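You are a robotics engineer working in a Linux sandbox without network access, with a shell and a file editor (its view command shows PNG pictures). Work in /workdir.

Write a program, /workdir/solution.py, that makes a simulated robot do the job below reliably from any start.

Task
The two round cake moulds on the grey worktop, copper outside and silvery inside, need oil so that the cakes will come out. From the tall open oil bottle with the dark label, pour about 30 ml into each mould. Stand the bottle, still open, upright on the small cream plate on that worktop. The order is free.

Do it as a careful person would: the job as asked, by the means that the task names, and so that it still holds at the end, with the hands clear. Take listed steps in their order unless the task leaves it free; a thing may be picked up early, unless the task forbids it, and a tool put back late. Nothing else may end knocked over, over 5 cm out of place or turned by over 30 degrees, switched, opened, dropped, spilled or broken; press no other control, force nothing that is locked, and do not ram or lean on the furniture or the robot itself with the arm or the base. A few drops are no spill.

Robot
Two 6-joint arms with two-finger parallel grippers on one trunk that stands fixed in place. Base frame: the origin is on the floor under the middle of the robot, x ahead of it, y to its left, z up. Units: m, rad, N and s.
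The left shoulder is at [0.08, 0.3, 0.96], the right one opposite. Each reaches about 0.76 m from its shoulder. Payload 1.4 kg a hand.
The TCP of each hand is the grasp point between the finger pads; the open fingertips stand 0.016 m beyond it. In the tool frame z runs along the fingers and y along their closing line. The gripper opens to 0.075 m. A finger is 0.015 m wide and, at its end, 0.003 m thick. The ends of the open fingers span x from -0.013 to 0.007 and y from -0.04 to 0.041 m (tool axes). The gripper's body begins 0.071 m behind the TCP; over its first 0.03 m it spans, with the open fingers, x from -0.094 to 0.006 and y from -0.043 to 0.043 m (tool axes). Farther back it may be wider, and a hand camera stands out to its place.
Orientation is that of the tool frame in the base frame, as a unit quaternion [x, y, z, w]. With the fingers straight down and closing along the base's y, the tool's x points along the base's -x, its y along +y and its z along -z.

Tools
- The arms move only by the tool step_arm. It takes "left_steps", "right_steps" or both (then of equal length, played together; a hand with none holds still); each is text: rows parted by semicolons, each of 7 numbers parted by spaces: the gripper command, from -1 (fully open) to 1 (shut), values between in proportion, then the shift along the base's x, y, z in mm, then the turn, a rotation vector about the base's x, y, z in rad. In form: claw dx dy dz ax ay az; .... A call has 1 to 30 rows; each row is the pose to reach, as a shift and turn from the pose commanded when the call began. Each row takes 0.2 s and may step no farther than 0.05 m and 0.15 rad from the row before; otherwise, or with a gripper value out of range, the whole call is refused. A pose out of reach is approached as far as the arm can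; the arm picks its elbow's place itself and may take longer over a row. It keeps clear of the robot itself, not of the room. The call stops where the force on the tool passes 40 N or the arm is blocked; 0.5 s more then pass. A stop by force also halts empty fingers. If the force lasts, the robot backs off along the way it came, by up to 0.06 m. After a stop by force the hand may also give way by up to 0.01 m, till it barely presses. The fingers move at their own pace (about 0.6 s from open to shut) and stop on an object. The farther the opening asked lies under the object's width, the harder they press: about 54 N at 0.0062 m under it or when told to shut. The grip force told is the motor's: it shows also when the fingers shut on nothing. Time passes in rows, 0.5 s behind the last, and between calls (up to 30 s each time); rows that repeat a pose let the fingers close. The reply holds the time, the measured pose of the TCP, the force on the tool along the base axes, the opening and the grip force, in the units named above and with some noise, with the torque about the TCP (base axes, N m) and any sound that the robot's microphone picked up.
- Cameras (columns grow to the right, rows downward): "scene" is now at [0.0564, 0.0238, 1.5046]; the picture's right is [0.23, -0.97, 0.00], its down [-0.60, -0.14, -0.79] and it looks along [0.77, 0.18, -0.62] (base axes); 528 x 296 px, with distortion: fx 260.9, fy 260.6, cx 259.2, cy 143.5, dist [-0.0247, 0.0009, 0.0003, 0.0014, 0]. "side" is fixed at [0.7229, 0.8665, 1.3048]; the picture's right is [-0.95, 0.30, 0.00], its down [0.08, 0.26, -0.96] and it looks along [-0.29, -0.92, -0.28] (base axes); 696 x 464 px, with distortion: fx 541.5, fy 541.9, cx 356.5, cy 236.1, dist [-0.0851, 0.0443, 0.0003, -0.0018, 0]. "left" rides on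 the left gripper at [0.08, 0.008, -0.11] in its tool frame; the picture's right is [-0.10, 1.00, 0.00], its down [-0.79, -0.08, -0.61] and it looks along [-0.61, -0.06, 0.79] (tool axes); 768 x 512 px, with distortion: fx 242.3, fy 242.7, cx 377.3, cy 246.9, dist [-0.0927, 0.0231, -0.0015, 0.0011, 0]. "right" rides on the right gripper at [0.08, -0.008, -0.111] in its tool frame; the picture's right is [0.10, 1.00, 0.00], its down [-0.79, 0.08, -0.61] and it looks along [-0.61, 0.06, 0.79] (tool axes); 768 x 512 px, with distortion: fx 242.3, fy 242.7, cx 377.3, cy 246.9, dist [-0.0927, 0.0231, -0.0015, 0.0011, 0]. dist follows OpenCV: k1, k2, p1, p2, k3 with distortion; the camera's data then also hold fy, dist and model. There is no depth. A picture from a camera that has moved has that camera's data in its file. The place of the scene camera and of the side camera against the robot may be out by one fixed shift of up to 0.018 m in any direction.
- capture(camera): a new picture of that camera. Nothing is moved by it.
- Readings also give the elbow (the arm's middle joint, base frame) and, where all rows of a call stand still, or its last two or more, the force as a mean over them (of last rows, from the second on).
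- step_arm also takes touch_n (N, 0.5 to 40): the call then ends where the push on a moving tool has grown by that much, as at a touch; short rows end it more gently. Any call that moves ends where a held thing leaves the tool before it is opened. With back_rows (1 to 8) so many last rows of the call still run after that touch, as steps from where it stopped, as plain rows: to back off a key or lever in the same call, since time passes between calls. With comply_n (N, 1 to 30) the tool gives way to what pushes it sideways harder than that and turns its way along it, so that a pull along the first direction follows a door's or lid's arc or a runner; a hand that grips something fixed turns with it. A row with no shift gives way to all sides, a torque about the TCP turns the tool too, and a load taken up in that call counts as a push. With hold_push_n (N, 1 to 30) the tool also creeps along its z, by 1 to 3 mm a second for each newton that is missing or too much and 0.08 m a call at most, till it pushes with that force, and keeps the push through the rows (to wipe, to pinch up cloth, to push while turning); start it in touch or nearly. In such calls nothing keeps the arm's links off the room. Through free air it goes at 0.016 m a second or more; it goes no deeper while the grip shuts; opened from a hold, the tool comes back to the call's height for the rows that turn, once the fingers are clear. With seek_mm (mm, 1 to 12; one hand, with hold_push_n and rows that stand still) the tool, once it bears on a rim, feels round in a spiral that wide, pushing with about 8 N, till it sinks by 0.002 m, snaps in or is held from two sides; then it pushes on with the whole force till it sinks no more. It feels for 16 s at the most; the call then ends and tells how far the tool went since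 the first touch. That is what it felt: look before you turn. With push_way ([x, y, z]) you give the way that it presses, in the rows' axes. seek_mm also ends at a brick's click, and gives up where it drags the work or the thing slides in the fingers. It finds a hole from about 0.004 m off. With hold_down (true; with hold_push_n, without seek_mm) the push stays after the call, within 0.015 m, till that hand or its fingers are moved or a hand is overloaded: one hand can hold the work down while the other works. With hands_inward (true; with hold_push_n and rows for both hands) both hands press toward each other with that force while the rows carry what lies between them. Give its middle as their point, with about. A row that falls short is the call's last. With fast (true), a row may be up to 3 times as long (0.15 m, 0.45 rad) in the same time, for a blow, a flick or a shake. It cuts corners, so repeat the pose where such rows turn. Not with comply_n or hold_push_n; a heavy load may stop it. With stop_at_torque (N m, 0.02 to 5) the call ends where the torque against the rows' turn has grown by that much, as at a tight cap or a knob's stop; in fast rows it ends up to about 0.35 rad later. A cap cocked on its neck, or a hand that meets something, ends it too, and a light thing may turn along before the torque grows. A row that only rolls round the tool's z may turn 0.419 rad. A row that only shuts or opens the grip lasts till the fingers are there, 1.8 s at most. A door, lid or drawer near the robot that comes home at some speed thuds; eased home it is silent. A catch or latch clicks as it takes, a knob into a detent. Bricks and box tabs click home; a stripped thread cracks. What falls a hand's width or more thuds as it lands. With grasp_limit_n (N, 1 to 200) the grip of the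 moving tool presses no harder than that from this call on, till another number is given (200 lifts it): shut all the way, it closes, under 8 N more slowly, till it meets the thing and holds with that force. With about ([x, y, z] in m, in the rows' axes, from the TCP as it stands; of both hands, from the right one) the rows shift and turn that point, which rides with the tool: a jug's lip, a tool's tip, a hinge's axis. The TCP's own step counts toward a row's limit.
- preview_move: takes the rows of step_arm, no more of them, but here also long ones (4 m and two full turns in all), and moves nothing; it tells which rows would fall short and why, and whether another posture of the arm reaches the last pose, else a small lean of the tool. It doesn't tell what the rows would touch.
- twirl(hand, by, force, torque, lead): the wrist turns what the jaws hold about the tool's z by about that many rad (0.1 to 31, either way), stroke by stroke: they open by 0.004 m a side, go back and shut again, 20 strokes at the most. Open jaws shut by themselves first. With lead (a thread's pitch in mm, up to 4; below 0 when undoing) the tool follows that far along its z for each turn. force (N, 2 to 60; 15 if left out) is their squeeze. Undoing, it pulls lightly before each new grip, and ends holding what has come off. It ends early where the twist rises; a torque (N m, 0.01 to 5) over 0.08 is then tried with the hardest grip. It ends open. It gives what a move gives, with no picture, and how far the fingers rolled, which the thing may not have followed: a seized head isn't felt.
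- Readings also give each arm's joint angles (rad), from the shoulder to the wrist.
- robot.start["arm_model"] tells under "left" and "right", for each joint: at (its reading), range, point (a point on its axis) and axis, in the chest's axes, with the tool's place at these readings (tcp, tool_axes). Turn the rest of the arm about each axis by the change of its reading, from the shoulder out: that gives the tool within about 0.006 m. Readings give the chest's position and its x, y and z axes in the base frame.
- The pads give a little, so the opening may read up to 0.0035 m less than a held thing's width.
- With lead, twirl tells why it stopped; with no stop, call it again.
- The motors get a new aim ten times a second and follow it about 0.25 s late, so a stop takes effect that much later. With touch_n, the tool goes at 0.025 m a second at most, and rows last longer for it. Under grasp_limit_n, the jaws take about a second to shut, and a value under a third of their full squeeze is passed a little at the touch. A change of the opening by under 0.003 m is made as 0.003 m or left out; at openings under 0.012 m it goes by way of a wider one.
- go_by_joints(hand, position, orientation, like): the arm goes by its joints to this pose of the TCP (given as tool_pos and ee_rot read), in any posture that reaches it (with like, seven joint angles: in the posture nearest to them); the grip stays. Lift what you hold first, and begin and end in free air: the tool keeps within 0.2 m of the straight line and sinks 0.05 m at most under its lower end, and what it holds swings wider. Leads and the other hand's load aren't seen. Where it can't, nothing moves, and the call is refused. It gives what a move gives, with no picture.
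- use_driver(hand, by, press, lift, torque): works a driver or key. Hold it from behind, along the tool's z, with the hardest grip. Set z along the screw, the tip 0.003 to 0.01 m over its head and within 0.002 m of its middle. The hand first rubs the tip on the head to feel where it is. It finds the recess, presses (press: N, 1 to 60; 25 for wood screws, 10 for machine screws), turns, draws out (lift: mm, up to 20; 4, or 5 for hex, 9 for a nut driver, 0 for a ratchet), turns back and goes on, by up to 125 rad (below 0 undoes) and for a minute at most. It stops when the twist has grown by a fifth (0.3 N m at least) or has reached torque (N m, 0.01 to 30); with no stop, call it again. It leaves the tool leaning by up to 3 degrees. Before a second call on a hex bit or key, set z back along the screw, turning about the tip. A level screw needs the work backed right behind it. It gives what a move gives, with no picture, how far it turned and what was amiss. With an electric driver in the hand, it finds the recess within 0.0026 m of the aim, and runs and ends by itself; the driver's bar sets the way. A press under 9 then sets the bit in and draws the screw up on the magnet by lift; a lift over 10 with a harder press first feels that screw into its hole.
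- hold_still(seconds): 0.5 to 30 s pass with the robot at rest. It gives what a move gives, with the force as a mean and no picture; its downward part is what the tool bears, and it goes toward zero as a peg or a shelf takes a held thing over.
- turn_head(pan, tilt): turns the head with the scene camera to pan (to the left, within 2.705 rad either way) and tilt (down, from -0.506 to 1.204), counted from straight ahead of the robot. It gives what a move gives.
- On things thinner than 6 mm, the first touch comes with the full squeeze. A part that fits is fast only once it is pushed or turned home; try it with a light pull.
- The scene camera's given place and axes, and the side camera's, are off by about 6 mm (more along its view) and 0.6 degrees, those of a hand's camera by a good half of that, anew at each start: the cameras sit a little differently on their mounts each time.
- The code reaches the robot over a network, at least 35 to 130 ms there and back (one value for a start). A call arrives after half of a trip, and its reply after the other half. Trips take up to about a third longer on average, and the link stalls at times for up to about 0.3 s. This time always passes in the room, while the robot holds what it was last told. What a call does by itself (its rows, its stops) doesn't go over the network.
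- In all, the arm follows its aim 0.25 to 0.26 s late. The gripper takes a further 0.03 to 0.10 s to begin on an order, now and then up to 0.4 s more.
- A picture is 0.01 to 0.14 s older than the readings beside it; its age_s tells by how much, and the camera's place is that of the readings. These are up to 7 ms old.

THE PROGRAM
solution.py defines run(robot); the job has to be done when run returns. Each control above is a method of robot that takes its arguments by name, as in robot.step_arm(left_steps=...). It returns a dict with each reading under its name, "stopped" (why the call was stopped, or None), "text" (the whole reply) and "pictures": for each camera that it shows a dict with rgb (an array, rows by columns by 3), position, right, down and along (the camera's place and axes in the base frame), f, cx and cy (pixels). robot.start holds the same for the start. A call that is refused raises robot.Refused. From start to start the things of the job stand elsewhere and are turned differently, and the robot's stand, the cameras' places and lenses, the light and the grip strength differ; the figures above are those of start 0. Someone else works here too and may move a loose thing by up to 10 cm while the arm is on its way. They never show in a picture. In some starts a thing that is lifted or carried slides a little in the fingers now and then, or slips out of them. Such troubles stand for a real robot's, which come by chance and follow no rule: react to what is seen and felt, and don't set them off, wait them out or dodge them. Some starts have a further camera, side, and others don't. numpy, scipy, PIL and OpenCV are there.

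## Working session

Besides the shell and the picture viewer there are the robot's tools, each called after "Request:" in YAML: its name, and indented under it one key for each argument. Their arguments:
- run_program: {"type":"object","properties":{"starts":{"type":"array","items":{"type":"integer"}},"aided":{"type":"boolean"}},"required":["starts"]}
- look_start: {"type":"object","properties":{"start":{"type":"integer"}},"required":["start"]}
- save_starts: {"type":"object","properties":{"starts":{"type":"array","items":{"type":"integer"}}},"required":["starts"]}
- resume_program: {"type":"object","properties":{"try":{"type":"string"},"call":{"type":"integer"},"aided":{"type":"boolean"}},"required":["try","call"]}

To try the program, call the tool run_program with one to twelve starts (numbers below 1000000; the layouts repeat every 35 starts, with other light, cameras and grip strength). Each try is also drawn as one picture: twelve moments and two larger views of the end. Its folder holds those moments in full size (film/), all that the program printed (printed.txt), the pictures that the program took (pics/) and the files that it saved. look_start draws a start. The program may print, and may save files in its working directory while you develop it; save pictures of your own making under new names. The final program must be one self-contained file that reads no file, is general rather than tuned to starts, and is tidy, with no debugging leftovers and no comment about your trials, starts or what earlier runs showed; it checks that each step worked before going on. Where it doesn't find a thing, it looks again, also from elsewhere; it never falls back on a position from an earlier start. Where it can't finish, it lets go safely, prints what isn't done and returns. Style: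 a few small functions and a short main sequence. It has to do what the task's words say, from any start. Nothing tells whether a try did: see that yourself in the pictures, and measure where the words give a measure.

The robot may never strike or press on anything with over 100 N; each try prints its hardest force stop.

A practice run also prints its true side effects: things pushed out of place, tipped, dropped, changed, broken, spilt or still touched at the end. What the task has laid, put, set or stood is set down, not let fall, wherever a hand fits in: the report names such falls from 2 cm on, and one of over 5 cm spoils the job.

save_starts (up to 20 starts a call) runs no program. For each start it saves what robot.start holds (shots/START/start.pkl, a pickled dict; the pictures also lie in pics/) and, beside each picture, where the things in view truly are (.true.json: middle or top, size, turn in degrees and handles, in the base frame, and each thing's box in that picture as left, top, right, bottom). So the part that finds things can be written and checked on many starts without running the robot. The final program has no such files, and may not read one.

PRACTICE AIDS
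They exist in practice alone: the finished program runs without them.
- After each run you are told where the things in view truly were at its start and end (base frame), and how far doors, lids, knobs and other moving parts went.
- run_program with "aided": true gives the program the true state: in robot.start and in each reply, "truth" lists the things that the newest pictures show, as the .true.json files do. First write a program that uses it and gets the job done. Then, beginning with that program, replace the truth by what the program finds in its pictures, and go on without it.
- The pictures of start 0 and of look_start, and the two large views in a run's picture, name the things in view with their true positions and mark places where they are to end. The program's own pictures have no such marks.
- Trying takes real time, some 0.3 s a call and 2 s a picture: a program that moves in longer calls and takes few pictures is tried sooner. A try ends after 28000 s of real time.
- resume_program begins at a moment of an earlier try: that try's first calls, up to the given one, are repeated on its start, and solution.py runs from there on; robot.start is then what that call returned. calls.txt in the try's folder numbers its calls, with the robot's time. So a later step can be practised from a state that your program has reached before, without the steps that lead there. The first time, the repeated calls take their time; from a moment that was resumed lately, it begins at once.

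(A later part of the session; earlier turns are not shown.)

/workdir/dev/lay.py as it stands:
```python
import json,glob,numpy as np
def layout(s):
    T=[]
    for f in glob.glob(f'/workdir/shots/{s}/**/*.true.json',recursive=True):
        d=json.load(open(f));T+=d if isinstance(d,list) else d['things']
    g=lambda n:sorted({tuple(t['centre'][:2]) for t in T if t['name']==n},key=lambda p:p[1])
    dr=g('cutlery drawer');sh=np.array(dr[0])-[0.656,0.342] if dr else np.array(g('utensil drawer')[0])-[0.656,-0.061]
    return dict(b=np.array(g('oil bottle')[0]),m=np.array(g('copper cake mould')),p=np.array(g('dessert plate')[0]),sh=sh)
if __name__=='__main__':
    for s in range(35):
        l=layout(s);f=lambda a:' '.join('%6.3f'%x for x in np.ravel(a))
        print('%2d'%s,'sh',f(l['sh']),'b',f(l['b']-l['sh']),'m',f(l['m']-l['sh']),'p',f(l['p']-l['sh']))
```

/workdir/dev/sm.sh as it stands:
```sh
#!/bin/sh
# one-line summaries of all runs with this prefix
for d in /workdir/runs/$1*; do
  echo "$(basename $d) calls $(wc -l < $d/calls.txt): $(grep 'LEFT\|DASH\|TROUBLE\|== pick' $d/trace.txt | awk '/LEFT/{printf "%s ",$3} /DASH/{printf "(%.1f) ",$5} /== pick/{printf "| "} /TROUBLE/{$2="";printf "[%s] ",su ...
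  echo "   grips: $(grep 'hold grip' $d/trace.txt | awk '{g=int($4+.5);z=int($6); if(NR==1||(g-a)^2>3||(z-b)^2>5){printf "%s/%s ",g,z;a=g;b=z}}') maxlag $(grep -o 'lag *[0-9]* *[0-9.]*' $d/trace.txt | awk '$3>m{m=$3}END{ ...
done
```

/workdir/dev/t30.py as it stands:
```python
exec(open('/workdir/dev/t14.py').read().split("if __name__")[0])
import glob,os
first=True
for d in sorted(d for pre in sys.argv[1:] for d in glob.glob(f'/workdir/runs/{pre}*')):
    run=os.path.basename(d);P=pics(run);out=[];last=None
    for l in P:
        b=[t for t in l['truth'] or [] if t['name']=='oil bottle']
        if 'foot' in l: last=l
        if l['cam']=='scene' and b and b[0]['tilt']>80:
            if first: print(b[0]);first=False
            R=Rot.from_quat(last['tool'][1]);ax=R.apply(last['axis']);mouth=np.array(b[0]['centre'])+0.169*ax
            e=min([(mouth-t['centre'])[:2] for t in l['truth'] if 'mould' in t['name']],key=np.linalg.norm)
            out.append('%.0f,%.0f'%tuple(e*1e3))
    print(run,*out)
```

Request:
run_program:
  starts: [32,1075,11,46,67,26]
  aided: true

```text
start 32: the program ran to its end; ended at 267 s after 132 calls; force stops 0; side effects: none; picture: runs/025_start32/film.png
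truly, at the start (base frame, m): oil bottle middle [0.703, 0.009, 1.059], turned -43.0 degrees; copper cake mould middle [0.64, 0.33, 0.931], turned -90.0 degrees; copper cake mould middle [0.62, 0.15, 0.931], turned -90.0 degrees; dessert plate middle [0.588, -0.173, 0.901], turned 149.0 degrees; lid middle [0.55, 0.03, 0.898], turned -90.0 degrees; cutlery drawer middle [0.706, 0.342, 0.753], slid to 0.0 (shut 0.0, open 0.359); utensil drawer middle [0.706, -0.061, 0.753], slid to 0.0 (shut 0.0, open 0.359); lamp button middle [0.815, 0.325, 0.908], slid to -0.0 (shut 0.0, open 0.004); tea towel middle [0.746, -0.257, 1.126], its own corners [[0.709, -0.303, 0.891], [0.651, -0.303, 0.951], [0.743, -0.253, 1.495], [0.711, -0.191, 1.111]], 8% lying open; oven temperature dial middle [0.529, 0.7, 0.764], turned to 0.0 degrees (shut 0.0, open 260.0)
truly, at the end (base frame, m): oil bottle middle [0.591, -0.178, 1.064], turned -40.0 degrees; copper cake mould middle [0.64, 0.33, 0.931], turned -90.0 degrees; copper cake mould middle [0.62, 0.15, 0.931], turned -90.0 degrees; dessert plate middle [0.588, -0.173, 0.901], turned 149.0 degrees; oven temperature dial middle [0.529, 0.7, 0.764], turned to 0.0 degrees (shut 0.0, open 260.0); tea towel middle [0.746, -0.257, 1.126], its own corners [[0.709, -0.303, 0.891], [0.651, -0.303, 0.951], [0.743, -0.253, 1.495], [0.711, -0.191, 1.111]], 8% lying open
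truly, parts that move: cutlery drawer slides from 0 (shut) to 359 (open) mm: 0 at the start, 0 to 0 on the way, 0 at the end; utensil drawer slides from 0 (shut) to 359 (open) mm: 0 at the start, 0 to 0 on the way, 0 at the end; lamp button slides from 0 (shut) to 4 (open) mm: -0 at the start, -0 to -0 on the way, -0 at the end; oven temperature dial turns from 0 (shut) to 260 (open) degrees: 0 at the start, 0 to 0 on the way, 0 at the end
Trouble: a mould is out of reach.
Done. The moulds got 27.6 and 28.8 ml.

start 1075: the program ran to its end; ended at 201 s after 113 calls; force stops 0; side effects: none; picture: runs/025_start1075/film.png
truly, at the start (base frame, m): oil bottle middle [0.583, -0.208, 1.059], turned 178.0 degrees; copper cake mould middle [0.59, 0.13, 0.931], turned -90.0 degrees; copper cake mould middle [0.57, -0.05, 0.931], turned -90.0 degrees; dessert plate middle [0.545, -0.368, 0.901], turned 160.0 degrees; lid middle [0.5, -0.17, 0.898], turned -90.0 degrees; hob four zone key middle [0.504, 0.49, 0.896], slid to -0.0 (shut 0.0, open 0.002); oven temperature dial middle [0.479, 0.5, 0.764], turned to 0.0 degrees (shut 0.0, open 260.0); hob three zone key middle [0.504, 0.53, 0.896], slid to -0.0 (shut 0.0, open 0.002); utensil drawer middle [0.656, -0.261, 0.753], slid to 0.0 (shut 0.0, open 0.359); hob two zone key middle [0.504, 0.57, 0.896], slid to -0.0 (shut 0.0, open 0.002); cutlery drawer middle [0.656, 0.142, 0.753], slid to 0.0 (shut 0.0, open 0.359); hob one zone key middle [0.504, 0.61, 0.896], slid to -0.0 (shut 0.0, open 0.002); lamp button middle [0.765, 0.125, 0.908], slid to -0.0 (shut 0.0, open 0.004); tea towel middle [0.696, -0.457, 1.126], its own corners [[0.659, -0.503, 0.891], [0.601, -0.503, 0.951],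 [0.693, -0.453, 1.495], [0.661, -0.391, 1.111]], 8% lying open; kitchen roll middle [0.75, -0.115, 1.002], turned -90.0 degrees; bottle stopper middle [0.825, -0.2, 0.909], turned -90.0 degrees
truly, at the end (base frame, m): oil bottle middle [0.542, -0.368, 1.064], turned 162.0 degrees; copper cake mould middle [0.59, 0.13, 0.931], turned -90.0 degrees; copper cake mould middle [0.57, -0.05, 0.931], turned -90.0 degrees; dessert plate middle [0.545, -0.368, 0.901], turned 160.0 degrees; hob four zone key middle [0.504, 0.49, 0.896], slid to -0.0 (shut 0.0, open 0.002); hob three zone key middle [0.504, 0.53, 0.896], slid to -0.0 (shut 0.0, open 0.002); hob two zone key middle [0.504, 0.57, 0.896], slid to -0.0 (shut 0.0, open 0.002); hob one zone key middle [0.504, 0.61, 0.896], slid to -0.0 (shut 0.0, open 0.002); oven temperature dial middle [0.479, 0.5, 0.764], turned to 0.0 degrees (shut 0.0, open 260.0); lid middle [0.5, -0.17, 0.898], turned -90.0 degrees; tea towel middle [0.696, -0.457, 1.126], its own corners [[0.659, -0.503, 0.891], [0.601, -0.503, 0.951], [0.693, -0.453, 1.495], [0.661, -0.391, 1.111]], 8% lying open
truly, parts that move: hob four zone key slides from 0 (shut) to 2 (open) mm: -0 at the start, -0 to -0 on the way, -0 at the end; oven temperature dial turns from 0 (shut) to 260 (open) degrees: 0 at the start, 0 to 0 on the way, 0 at the end; hob three zone key slides from 0 (shut) to 2 (open) mm: -0 at the start, -0 to -0 on the way, -0 at the end; utensil drawer slides from 0 (shut) to 359 (open) mm: 0 at the start, 0 to 0 on the way, 0 at the end; hob two zone key slides from 0 (shut) to 2 (open) mm: -0 at the start, -0 to -0 on the way, -0 at the end; cutlery drawer slides from 0 (shut) to 359 (open) mm: 0 at the start, 0 to 0 on the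 way, 0 at the end; hob one zone key slides from 0 (shut) to 2 (open) mm: -0 at the start, -0 to -0 on the way, -0 at the end; lamp button slides from 0 (shut) to 4 (open) mm: -0 at the start, -0 to -0 on the way, -0 at the end
Done. The moulds got 29.6 and 28.8 ml.

start 11: the program ran to its end; ended at 210 s after 111 calls; force stops 0; side effects: none; picture: runs/025_start11/film.png
truly, at the start (base frame, m): oil bottle middle [0.769, -0.092, 1.059], turned 2.0 degrees; copper cake mould middle [0.69, 0.23, 0.931], turned -90.0 degrees; copper cake mould middle [0.67, 0.05, 0.931], turned -90.0 degrees; dessert plate middle [0.621, -0.202, 0.901], turned 176.0 degrees; lid middle [0.6, -0.07, 0.898], turned -90.0 degrees; hob four zone key middle [0.604, 0.59, 0.896], slid to -0.0 (shut 0.0, open 0.002); oven temperature dial middle [0.579, 0.6, 0.764], turned to 0.0 degrees (shut 0.0, open 260.0); cutlery drawer middle [0.756, 0.242, 0.753], slid to 0.0 (shut 0.0, open 0.359); hob three zone key middle [0.604, 0.63, 0.896], slid to -0.0 (shut 0.0, open 0.002); utensil drawer middle [0.756, -0.161, 0.753], slid to 0.0 (shut 0.0, open 0.359); hob two zone key middle [0.604, 0.67, 0.896], slid to -0.0 (shut 0.0, open 0.002)
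truly, at the end (base frame, m): oil bottle middle [0.628, -0.199, 1.064], turned -1.0 degrees; copper cake mould middle [0.69, 0.23, 0.931], turned -90.0 degrees; copper cake mould middle [0.67, 0.05, 0.931], turned -90.0 degrees; dessert plate middle [0.621, -0.202, 0.901], turned 176.0 degrees; hob four zone key middle [0.604, 0.59, 0.896], slid to -0.0 (shut 0.0, open 0.002); hob three zone key middle [0.604, 0.63, 0.896], slid to -0.0 (shut 0.0, open 0.002); oven temperature dial middle [0.579, 0.6, 0.764], turned to 0.0 degrees (shut 0.0, open 260.0); hob two zone key middle [0.604, 0.67, 0.896], slid to -0.0 (shut 0.0, open 0.002)
truly, parts that move: hob four zone key slides from 0 (shut) to 2 (open) mm: -0 at the start, -0 to -0 on the way, -0 at the end; oven temperature dial turns from 0 (shut) to 260 (open) degrees: 0 at the start, 0 to 0 on the way, 0 at the end; cutlery drawer slides from 0 (shut) to 359 (open) mm: 0 at the start, 0 to 0 on the way, 0 at the end; hob three zone key slides from 0 (shut) to 2 (open) mm: -0 at the start, -0 to -0 on the way, -0 at the end; utensil drawer slides from 0 (shut) to 359 (open) mm: 0 at the start, 0 to 0 on the way, 0 at the end; hob two zone key slides from 0 (shut) to 2 (open) mm: -0 at the start, -0 to -0 on the way, -0 at the end; lamp button slides from 0 (shut) to 4 (open) mm: -0 at the start, -0 to -0 on the way, -0 at the end
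Done. The moulds got 28.5 and 31.0 ml.

start 46: the program ran to its end; ended at 230 s after 127 calls; force stops 0; side effects: none; picture: runs/025_start46/film.png
truly, at the start (base frame, m): oil bottle middle [0.769, -0.092, 1.059], turned 2.0 degrees; copper cake mould middle [0.69, 0.23, 0.931], turned -90.0 degrees; copper cake mould middle [0.67, 0.05, 0.931], turned -90.0 degrees; dessert plate middle [0.621, -0.202, 0.901], turned 176.0 degrees; lid middle [0.6, -0.07, 0.898], turned -90.0 degrees; hob four zone key middle [0.604, 0.59, 0.896], slid to -0.0 (shut 0.0, open 0.002); oven temperature dial middle [0.579, 0.6, 0.764], turned to 0.0 degrees (shut 0.0, open 260.0); cutlery drawer middle [0.756, 0.242, 0.753], slid to 0.0 (shut 0.0, open 0.359); hob three zone key middle [0.604, 0.63, 0.896], slid to -0.0 (shut 0.0, open 0.002); utensil drawer middle [0.756, -0.161, 0.753], slid to 0.0 (shut 0.0, open 0.359); hob two zone key middle [0.604, 0.67, 0.896], slid to -0.0 (shut 0.0, open 0.002)
truly, at the end (base frame, m): oil bottle middle [0.617, -0.204, 1.064], turned -2.0 degrees; copper cake mould middle [0.69, 0.23, 0.931], turned -90.0 degrees; copper cake mould middle [0.67, 0.05, 0.931], turned -90.0 degrees; dessert plate middle [0.621, -0.202, 0.901], turned 176.0 degrees; hob four zone key middle [0.604, 0.59, 0.896], slid to -0.0 (shut 0.0, open 0.002); hob three zone key middle [0.604, 0.63, 0.896], slid to -0.0 (shut 0.0, open 0.002); oven temperature dial middle [0.579, 0.6, 0.764], turned to 0.0 degrees (shut 0.0, open 260.0); hob two zone key middle [0.604, 0.67, 0.896], slid to -0.0 (shut 0.0, open 0.002)
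truly, parts that move: hob four zone key slides from 0 (shut) to 2 (open) mm: -0 at the start, -0 to -0 on the way, -0 at the end; oven temperature dial turns from 0 (shut) to 260 (open) degrees: 0 at the start, 0 to 0 on the way, 0 at the end; cutlery drawer slides from 0 (shut) to 359 (open) mm: 0 at the start, 0 to 0 on the way, 0 at the end; hob three zone key slides from 0 (shut) to 2 (open) mm: -0 at the start, -0 to -0 on the way, -0 at the end; utensil drawer slides from 0 (shut) to 359 (open) mm: 0 at the start, 0 to 0 on the way, 0 at the end; hob two zone key slides from 0 (shut) to 2 (open) mm: -0 at the start, -0 to -0 on the way, -0 at the end; lamp button slides from 0 (shut) to 4 (open) mm: -0 at the start, -0 to -0 on the way, -0 at the end
Done. The moulds got 28.8 and 32.1 ml.

start 67: the program ran to its end; ended at 231 s after 121 calls; force stops 0; side effects: none; picture: runs/025_start67/film.png
truly, at the start (base frame, m): oil bottle middle [0.703, 0.009, 1.059], turned -43.0 degrees; copper cake mould middle [0.64, 0.33, 0.931], turned -90.0 degrees; copper cake mould middle [0.62, 0.15, 0.931], turned -90.0 degrees; dessert plate middle [0.588, -0.173, 0.901], turned 149.0 degrees; lid middle [0.55, 0.03, 0.898], turned -90.0 degrees; cutlery drawer middle [0.706, 0.342, 0.753], slid to 0.0 (shut 0.0, open 0.359); utensil drawer middle [0.706, -0.061, 0.753], slid to 0.0 (shut 0.0, open 0.359); lamp button middle [0.815, 0.325, 0.908], slid to -0.0 (shut 0.0, open 0.004); tea towel middle [0.746, -0.257, 1.126], its own corners [[0.709, -0.303, 0.891], [0.651, -0.303, 0.951], [0.743, -0.253, 1.495], [0.711, -0.191, 1.111]], 8% lying open; oven temperature dial middle [0.529, 0.7, 0.764], turned to 0.0 degrees (shut 0.0,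 open 260.0)
truly, at the end (base frame, m): oil bottle middle [0.59, -0.169, 1.064], turned -48.0 degrees; copper cake mould middle [0.64, 0.33, 0.931], turned -90.0 degrees; copper cake mould middle [0.62, 0.15, 0.931], turned -90.0 degrees; dessert plate middle [0.588, -0.173, 0.901], turned 149.0 degrees; oven temperature dial middle [0.529, 0.7, 0.764], turned to 0.0 degrees (shut 0.0, open 260.0); tea towel middle [0.746, -0.257, 1.126], its own corners [[0.709, -0.303, 0.891], [0.651, -0.303, 0.951], [0.743, -0.253, 1.495], [0.711, -0.191, 1.111]], 8% lying open
truly, parts that move: cutlery drawer slides from 0 (shut) to 359 (open) mm: 0 at the start, 0 to 0 on the way, 0 at the end; utensil drawer slides from 0 (shut) to 359 (open) mm: 0 at the start, 0 to 0 on the way, 0 at the end; lamp button slides from 0 (shut) to 4 (open) mm: -0 at the start, -0 to -0 on the way, -0 at the end; oven temperature dial turns from 0 (shut) to 260 (open) degrees: 0 at the start, 0 to 0 on the way, 0 at the end
Done. The moulds got 29.3 and 31.0 ml.

start 26: the program ran to its end; ended at 224 s after 122 calls; force stops 0; side effects: none; picture: runs/025_start26/film.png
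truly, at the start (base frame, m): oil bottle middle [0.63, -0.04, 1.059], turned -90.0 degrees; copper cake mould middle [0.614, 0.287, 0.931], turned -2.0 degrees; copper cake mould middle [0.57, 0.1, 0.931], turned -90.0 degrees; dessert plate middle [0.555, -0.218, 0.901], turned 135.0 degrees; cutlery drawer middle [0.656, 0.292, 0.753], slid to 0.0 (shut 0.0, open 0.359); lid middle [0.5, -0.02, 0.898], turned -90.0 degrees; utensil drawer middle [0.656, -0.111, 0.753], slid to 0.0 (shut 0.0, open 0.359); lamp button middle [0.765, 0.275, 0.908], slid to -0.0 (shut 0.0, open 0.004); oven temperature dial middle [0.479, 0.65, 0.764], turned to 0.0 degrees (shut 0.0, open 260.0); tea towel middle [0.696, -0.307, 1.126], its own corners [[0.659, -0.353, 0.891], [0.601, -0.353, 0.951], [0.693, -0.303, 1.495], [0.661, -0.241, 1.111]], 8% lying open; battery table lamp middle [0.809, 0.275, 1.036], turned -90.0 degrees
truly, at the end (base frame, m): oil bottle middle [0.554, -0.22, 1.064], turned -98.0 degrees; copper cake mould middle [0.614, 0.287, 0.931], turned -1.0 degrees; copper cake mould middle [0.57, 0.1, 0.931], turned -90.0 degrees; dessert plate middle [0.555, -0.218, 0.901], turned 135.0 degrees; oven temperature dial middle [0.479, 0.65, 0.764], turned to 0.0 degrees (shut 0.0, open 260.0); tea towel middle [0.696, -0.307, 1.126], its own corners [[0.659, -0.353, 0.891], [0.601, -0.353, 0.951], [0.693, -0.303, 1.495], [0.661, -0.241, 1.111]], 8% lying open
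truly, parts that move: cutlery drawer slides from 0 (shut) to 359 (open) mm: 0 at the start, 0 to 0 on the way, 0 at the end; utensil drawer slides from 0 (shut) to 359 (open) mm: 0 at the start, 0 to 0 on the way, 0 at the end; lamp button slides from 0 (shut) to 4 (open) mm: -0 at the start, -0 to -0 on the way, -0 at the end; oven temperature dial turns from 0 (shut) to 260 (open) degrees: 0 at the start, 0 to 0 on the way, 0 at the end
Done. The moulds got 31.0 and 29.5 ml.
```

```bash
cd /workdir; sh dev/sm.sh 025 | cut -c1-300; python dev/t30.py 025 | tail -6;  grep -n "TROUBLE" -B22 runs/025_start32/trace.txt | grep -v "label\|  oil" | cut -c1-170; grep "search.*mould\|== pick" runs/025_start32/trace.txt runs/025_start67/trace.txt | cut -c1-130; cat dev/t24.py
```

```text
025_start1075 calls 113: | 127.2 (96.2) 116.6 (96.9) 104.5 (96.2) 97.6 98.8 (97.8) 85.1 (98.3) 78.7 (98.2) 70.0 
   grips: 122/0 120/-2  maxlag 8.4
025_start11 calls 111: | 156.5 (94.4) 147.2 (95.2) 137.9 (95.1) 128.0 129.7 (96.2) 117.6 (96.8) 103.0 (95.5) 98.7 
   grips: 117/2 115/1  maxlag 10.1
025_start26 calls 122: | 149.7 (94.8) 137.3 (95.5) 127.2 (94.9) 118.6 118.0 (96.5) 104.0 (97.0) 96.7 (96.7) 93.5 (96.7) 88.5 
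   grips: 120/-5 121/-2 119/-4  maxlag 9.2
025_start32 calls 132: | 151.7 (94.7) 144.1 (95.5) 132.1 (95.3) 124.0 123.6 (96.6) 104.0 (96.4) [151.2  a mould is out of reach] | 94.9 
   grips: 120/-5 121/-9 124/-16 119/-1  maxlag 10.9
025_start46 calls 127: | 123.3 (96.4) 111.0 (97.1) 103.3 (96.9) 97.6 (96.4) 94.5 94.7 (98.4) 84.7 (99.1) 70.8 (98.3) 62.6 
   grips: 122/-1 120/-1  maxlag 9.9
025_start67 calls 121: | 158.3 (94.3) 144.8 (94.8) 134.1 (94.0) 131.8 (93.9) 128.9 126.7 (96.2) 112.2 (96.6) 106.3 (96.6) 95.6 
   grips: 120/-5 118/-5 120/-1 118/-4 120/-1 118/-5 120/-2 118/-4 120/-2 118/-5  maxlag 9.9
025_start1075 6,2 0,0 1,0 6,2 3,-0 5,-2
025_start11 12,-2 9,-5 11,-3 -6,-12 13,-12 -3,-11
025_start26 6,-1 1,6 3,5 -14,7 -16,8 0,10 1,11
025_start32 11,6 3,4 7,5 -52,-22 -33,-30
025_start46 11,-5 5,-2 8,1 8,1 12,-15 -7,-11 -8,-8
025_start67 13,4 5,1 6,5 10,4 -41,-32 -8,-25 -5,-30
117- 123.5    hold grip 122.3 z -8.5 y -0.9 pitch 6.3 roll -0.8
118- 126.7 c66 move r 1 0.601 0.090 1.065 err [-0.8  2.4  4.5] [ 0.3 -0.1 -0.3] dq [ 0.2  3.5 -8.1  4.3  0.5  0. ] lag 41  6.4 op 59.4
119- 126.7    search pic 27 mould_score 0.628 0.341 e[-12.   10.7] 0.69
120- 130.8 c69 DASH aim 96.59 late 0.21 lag 49  8.3
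121- 135.3 c70 move r 1 0.608 0.086 1.130 err [-4.3 -6.5 10.5] [ 1.2 -0.8  0.1] dq [-0.1 -3.9  5.7 -3.1 -0.2  0.3] lag 36  6.4 op 58.4
122- 135.3 c71 look pic 28 bias [ 1.7 -1.2 -2.3] [0.1 0.2 0.4] ([0.589, 0.114, 1.163], 48, [1.018, 1.307])
124- 135.3    hold grip 123.9 z -16.5 y 0.1 pitch 7.0 roll 0.3
126- 139.5 c72 move r 1 0.588 0.079 1.130 err [-1.9  1.9 -0.2] [ 0.5 -0.5  0.2] dq [ 0.2 -0.3  1.  -1.6  0.  -0.1] lag 36  5.7 op 58.4
127- 139.5 c73 look pic 29 bias [ 1.7 -1.2 -2.3] [-0.1 -0.1  0.3] ([0.573, 0.114, 1.154], 41, [1.0, 1.309])
129- 139.5    hold grip 123.6 z -17.0 y -0.5 pitch 7.8 roll -0.0
131- 139.5 LEFT 104.0
132- 144.3 c74 move r 1 0.599 0.085 1.065 err [ 1.8 -2.9  0.1] [-0.2  0.2 -0.3] dq [-0.3 -0.2  0.2  0.3  0.   0. ] lag 33  5.1 op 58.4
133- 144.3 c75 look pic 30 bias [ 1.1 -1.1 -2.6]  ([0.597, 0.129, 1.055], 90, [1.011, 1.098])
135- 144.3    hold grip 123.3 z -17.5 y 1.6 pitch 7.8 roll 0.3
136- 147.6 c76 move r 1 0.599 0.085 1.065 err [ 2.3 -1.  -2.4] [-0.3 -0.   0.3] dq [-0.3 -0.   0.7 -0.6 -0.6 -0.2] lag 35  5.1 op 58.4
137- 147.6    search pic 31 mould_score 0.638 0.340 e[-2.   9.7] 0.73
138- 151.2 c79 DASH aim 96.42 late -0.21 lag 44  7.1
139: 151.2 TROUBLE a mould is out of reach
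runs/025_start32/trace.txt:  12.4    search pic 3 mould_score 0.639 0.152 e[19.  2.] 0.86 0.656 0.338 e[16.  8.] 0.73
runs/025_start32/trace.txt:  19.1    search pic 4 mould_score 0.614 0.157 e[-6.  7.] 0.69
runs/025_start32/trace.txt:  19.1    search pic 4 mould_score 0.636 0.338 e[-4.  8.] 0.56
runs/025_start32/trace.txt:  19.1 == pick_up
runs/025_start32/trace.txt:  71.1    search pic 13 mould_score 0.611 0.156 e[-9.   5.7] 0.82
runs/025_start32/trace.txt:  85.5    search pic 17 mould_score 0.616 0.156 e[-4.   5.7] 0.83
runs/025_start32/trace.txt: 100.3    search pic 21 mould_score 0.616 0.157 e[-4.   6.7] 0.78
runs/025_start32/trace.txt: 126.7    search pic 27 mould_score 0.628 0.341 e[-12.   10.7] 0.69
runs/025_start32/trace.txt: 147.6    search pic 31 mould_score 0.638 0.340 e[-2.   9.7] 0.73
runs/025_start32/trace.txt: 186.8    search pic 37 mould_score 0.617 0.156 e[-3.   5.7] 0.77
runs/025_start32/trace.txt: 186.8    search pic 38 mould_score 0.638 0.340 e[-2.   9.7] 0.70
runs/025_start32/trace.txt: 186.8 == pick_up
runs/025_start67/trace.txt:  12.7    search pic 3 mould_score 0.632 0.146 e[12. -4.] 0.88 0.647 0.328 e[ 7. -2.] 0.81
runs/025_start67/trace.txt:  19.6    search pic 4 mould_score 0.620 0.164 e[ 0. 14.] 0.56
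runs/025_start67/trace.txt:  19.6    search pic 4 mould_score 0.637 0.338 e[-3.  8.] 0.53
runs/025_start67/trace.txt:  19.6 == pick_up
runs/025_start67/trace.txt:  71.2    search pic 13 mould_score 0.613 0.155 e[-7.  5.] 0.85
runs/025_start67/trace.txt:  85.9    search pic 17 mould_score 0.614 0.157 e[-6.  7.] 0.81
runs/025_start67/trace.txt: 100.8    search pic 21 mould_score 0.616 0.156 e[-4.  6.] 0.76
runs/025_start67/trace.txt: 115.7    search pic 25 mould_score 0.615 0.156 e[-5.  6.] 0.74
runs/025_start67/trace.txt: 144.9    search pic 32 mould_score 0.630 0.340 e[-10.  10.] 0.82
runs/025_start67/trace.txt: 165.0    search pic 36 mould_score 0.635 0.337 e[-5.  7.] 0.80
runs/025_start67/trace.txt: 185.3    search pic 40 mould_score 0.635 0.337 e[-5.  7.] 0.75
import sys,pickle,time
sys.path.insert(0,'/workdir/dev')
from lay import layout
exec(open('/workdir/dev/final.py').read())
class Fake:
    def __init__(s,n): s.start=pickle.load(open(f'/workdir/shots/{n}/start.pkl','rb'))
for n in map(int,sys.argv[1:]):
    j=Job(Fake(n));lay=layout(n);g=lambda p:np.r_[p,.89];j.moulds=[Mould(g(m)) for m in lay['m']];b=g(lay['b'])
    def goto(pose):
        p0,R0=j.arm.pose();q=j.arm.joints();turn=(pose[1]*R0.inv()).as_rotvec()
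        for f in np.linspace(0,1,12)[1:]:
            s=j.arm.solve((p0+f*(pose[0]-p0),Rot.from_rotvec(f*turn)*R0),q);q=q if s is None else s
        j.arm.bias=q-j.arm.reading('joint angles');return s is not None
    goto((np.array([0.31,-0.36,0.98]),j.arm.pose()[1]));goto((np.array([0.33,-0.4,1.1]),level(0.4,0.35)));goto((np.array([0.39,b[1]-0.07,1.11]),level(0.2,0.8)))
    t=time.process_time();yaw=j.approach_yaw(b);t=time.process_time()-t;R=level(yaw,GRIP_PITCH)
    goto((b-0.21*heading(yaw)+GRIP_HEIGHT*UP,R))
    spare=max([d for d in np.arange(-0.05,0.2,0.005) if j.arm.reaches((b+d*heading(yaw)+GRIP_HEIGHT*UP,R))])
    p=b+GRIP_HEIGHT*UP+GRIP_DEPTH*heading(yaw);goto((p,R))
    pulls=[apart(j.arm.within_reach(np.r_[p[:2],z],R)[0],p) for z in (p[2]+.03,p[2]+.075,CARRY_HEIGHT)]
    j.foot,j.axis=R.inv().apply(b-p),R.inv().apply(UP);out=[]
    for m in j.moulds:
        p,y=j.over(m,np.radians(88));Rr=j.tilted(y,np.radians(88),POUR_LEAN);goto((p,Rr));out.append('%.0f y%.2f'%(1e3*apart(p+Rr.apply(j.foot+HEIGHT*j.axis),m.place),y))
    print(n,'yaw %.2f spare %.0f'%(yaw,spare*1e3),'pull',*['%.0f'%(x*1e3) for x in pulls],'short',*out,'t%.1f'%t)
```

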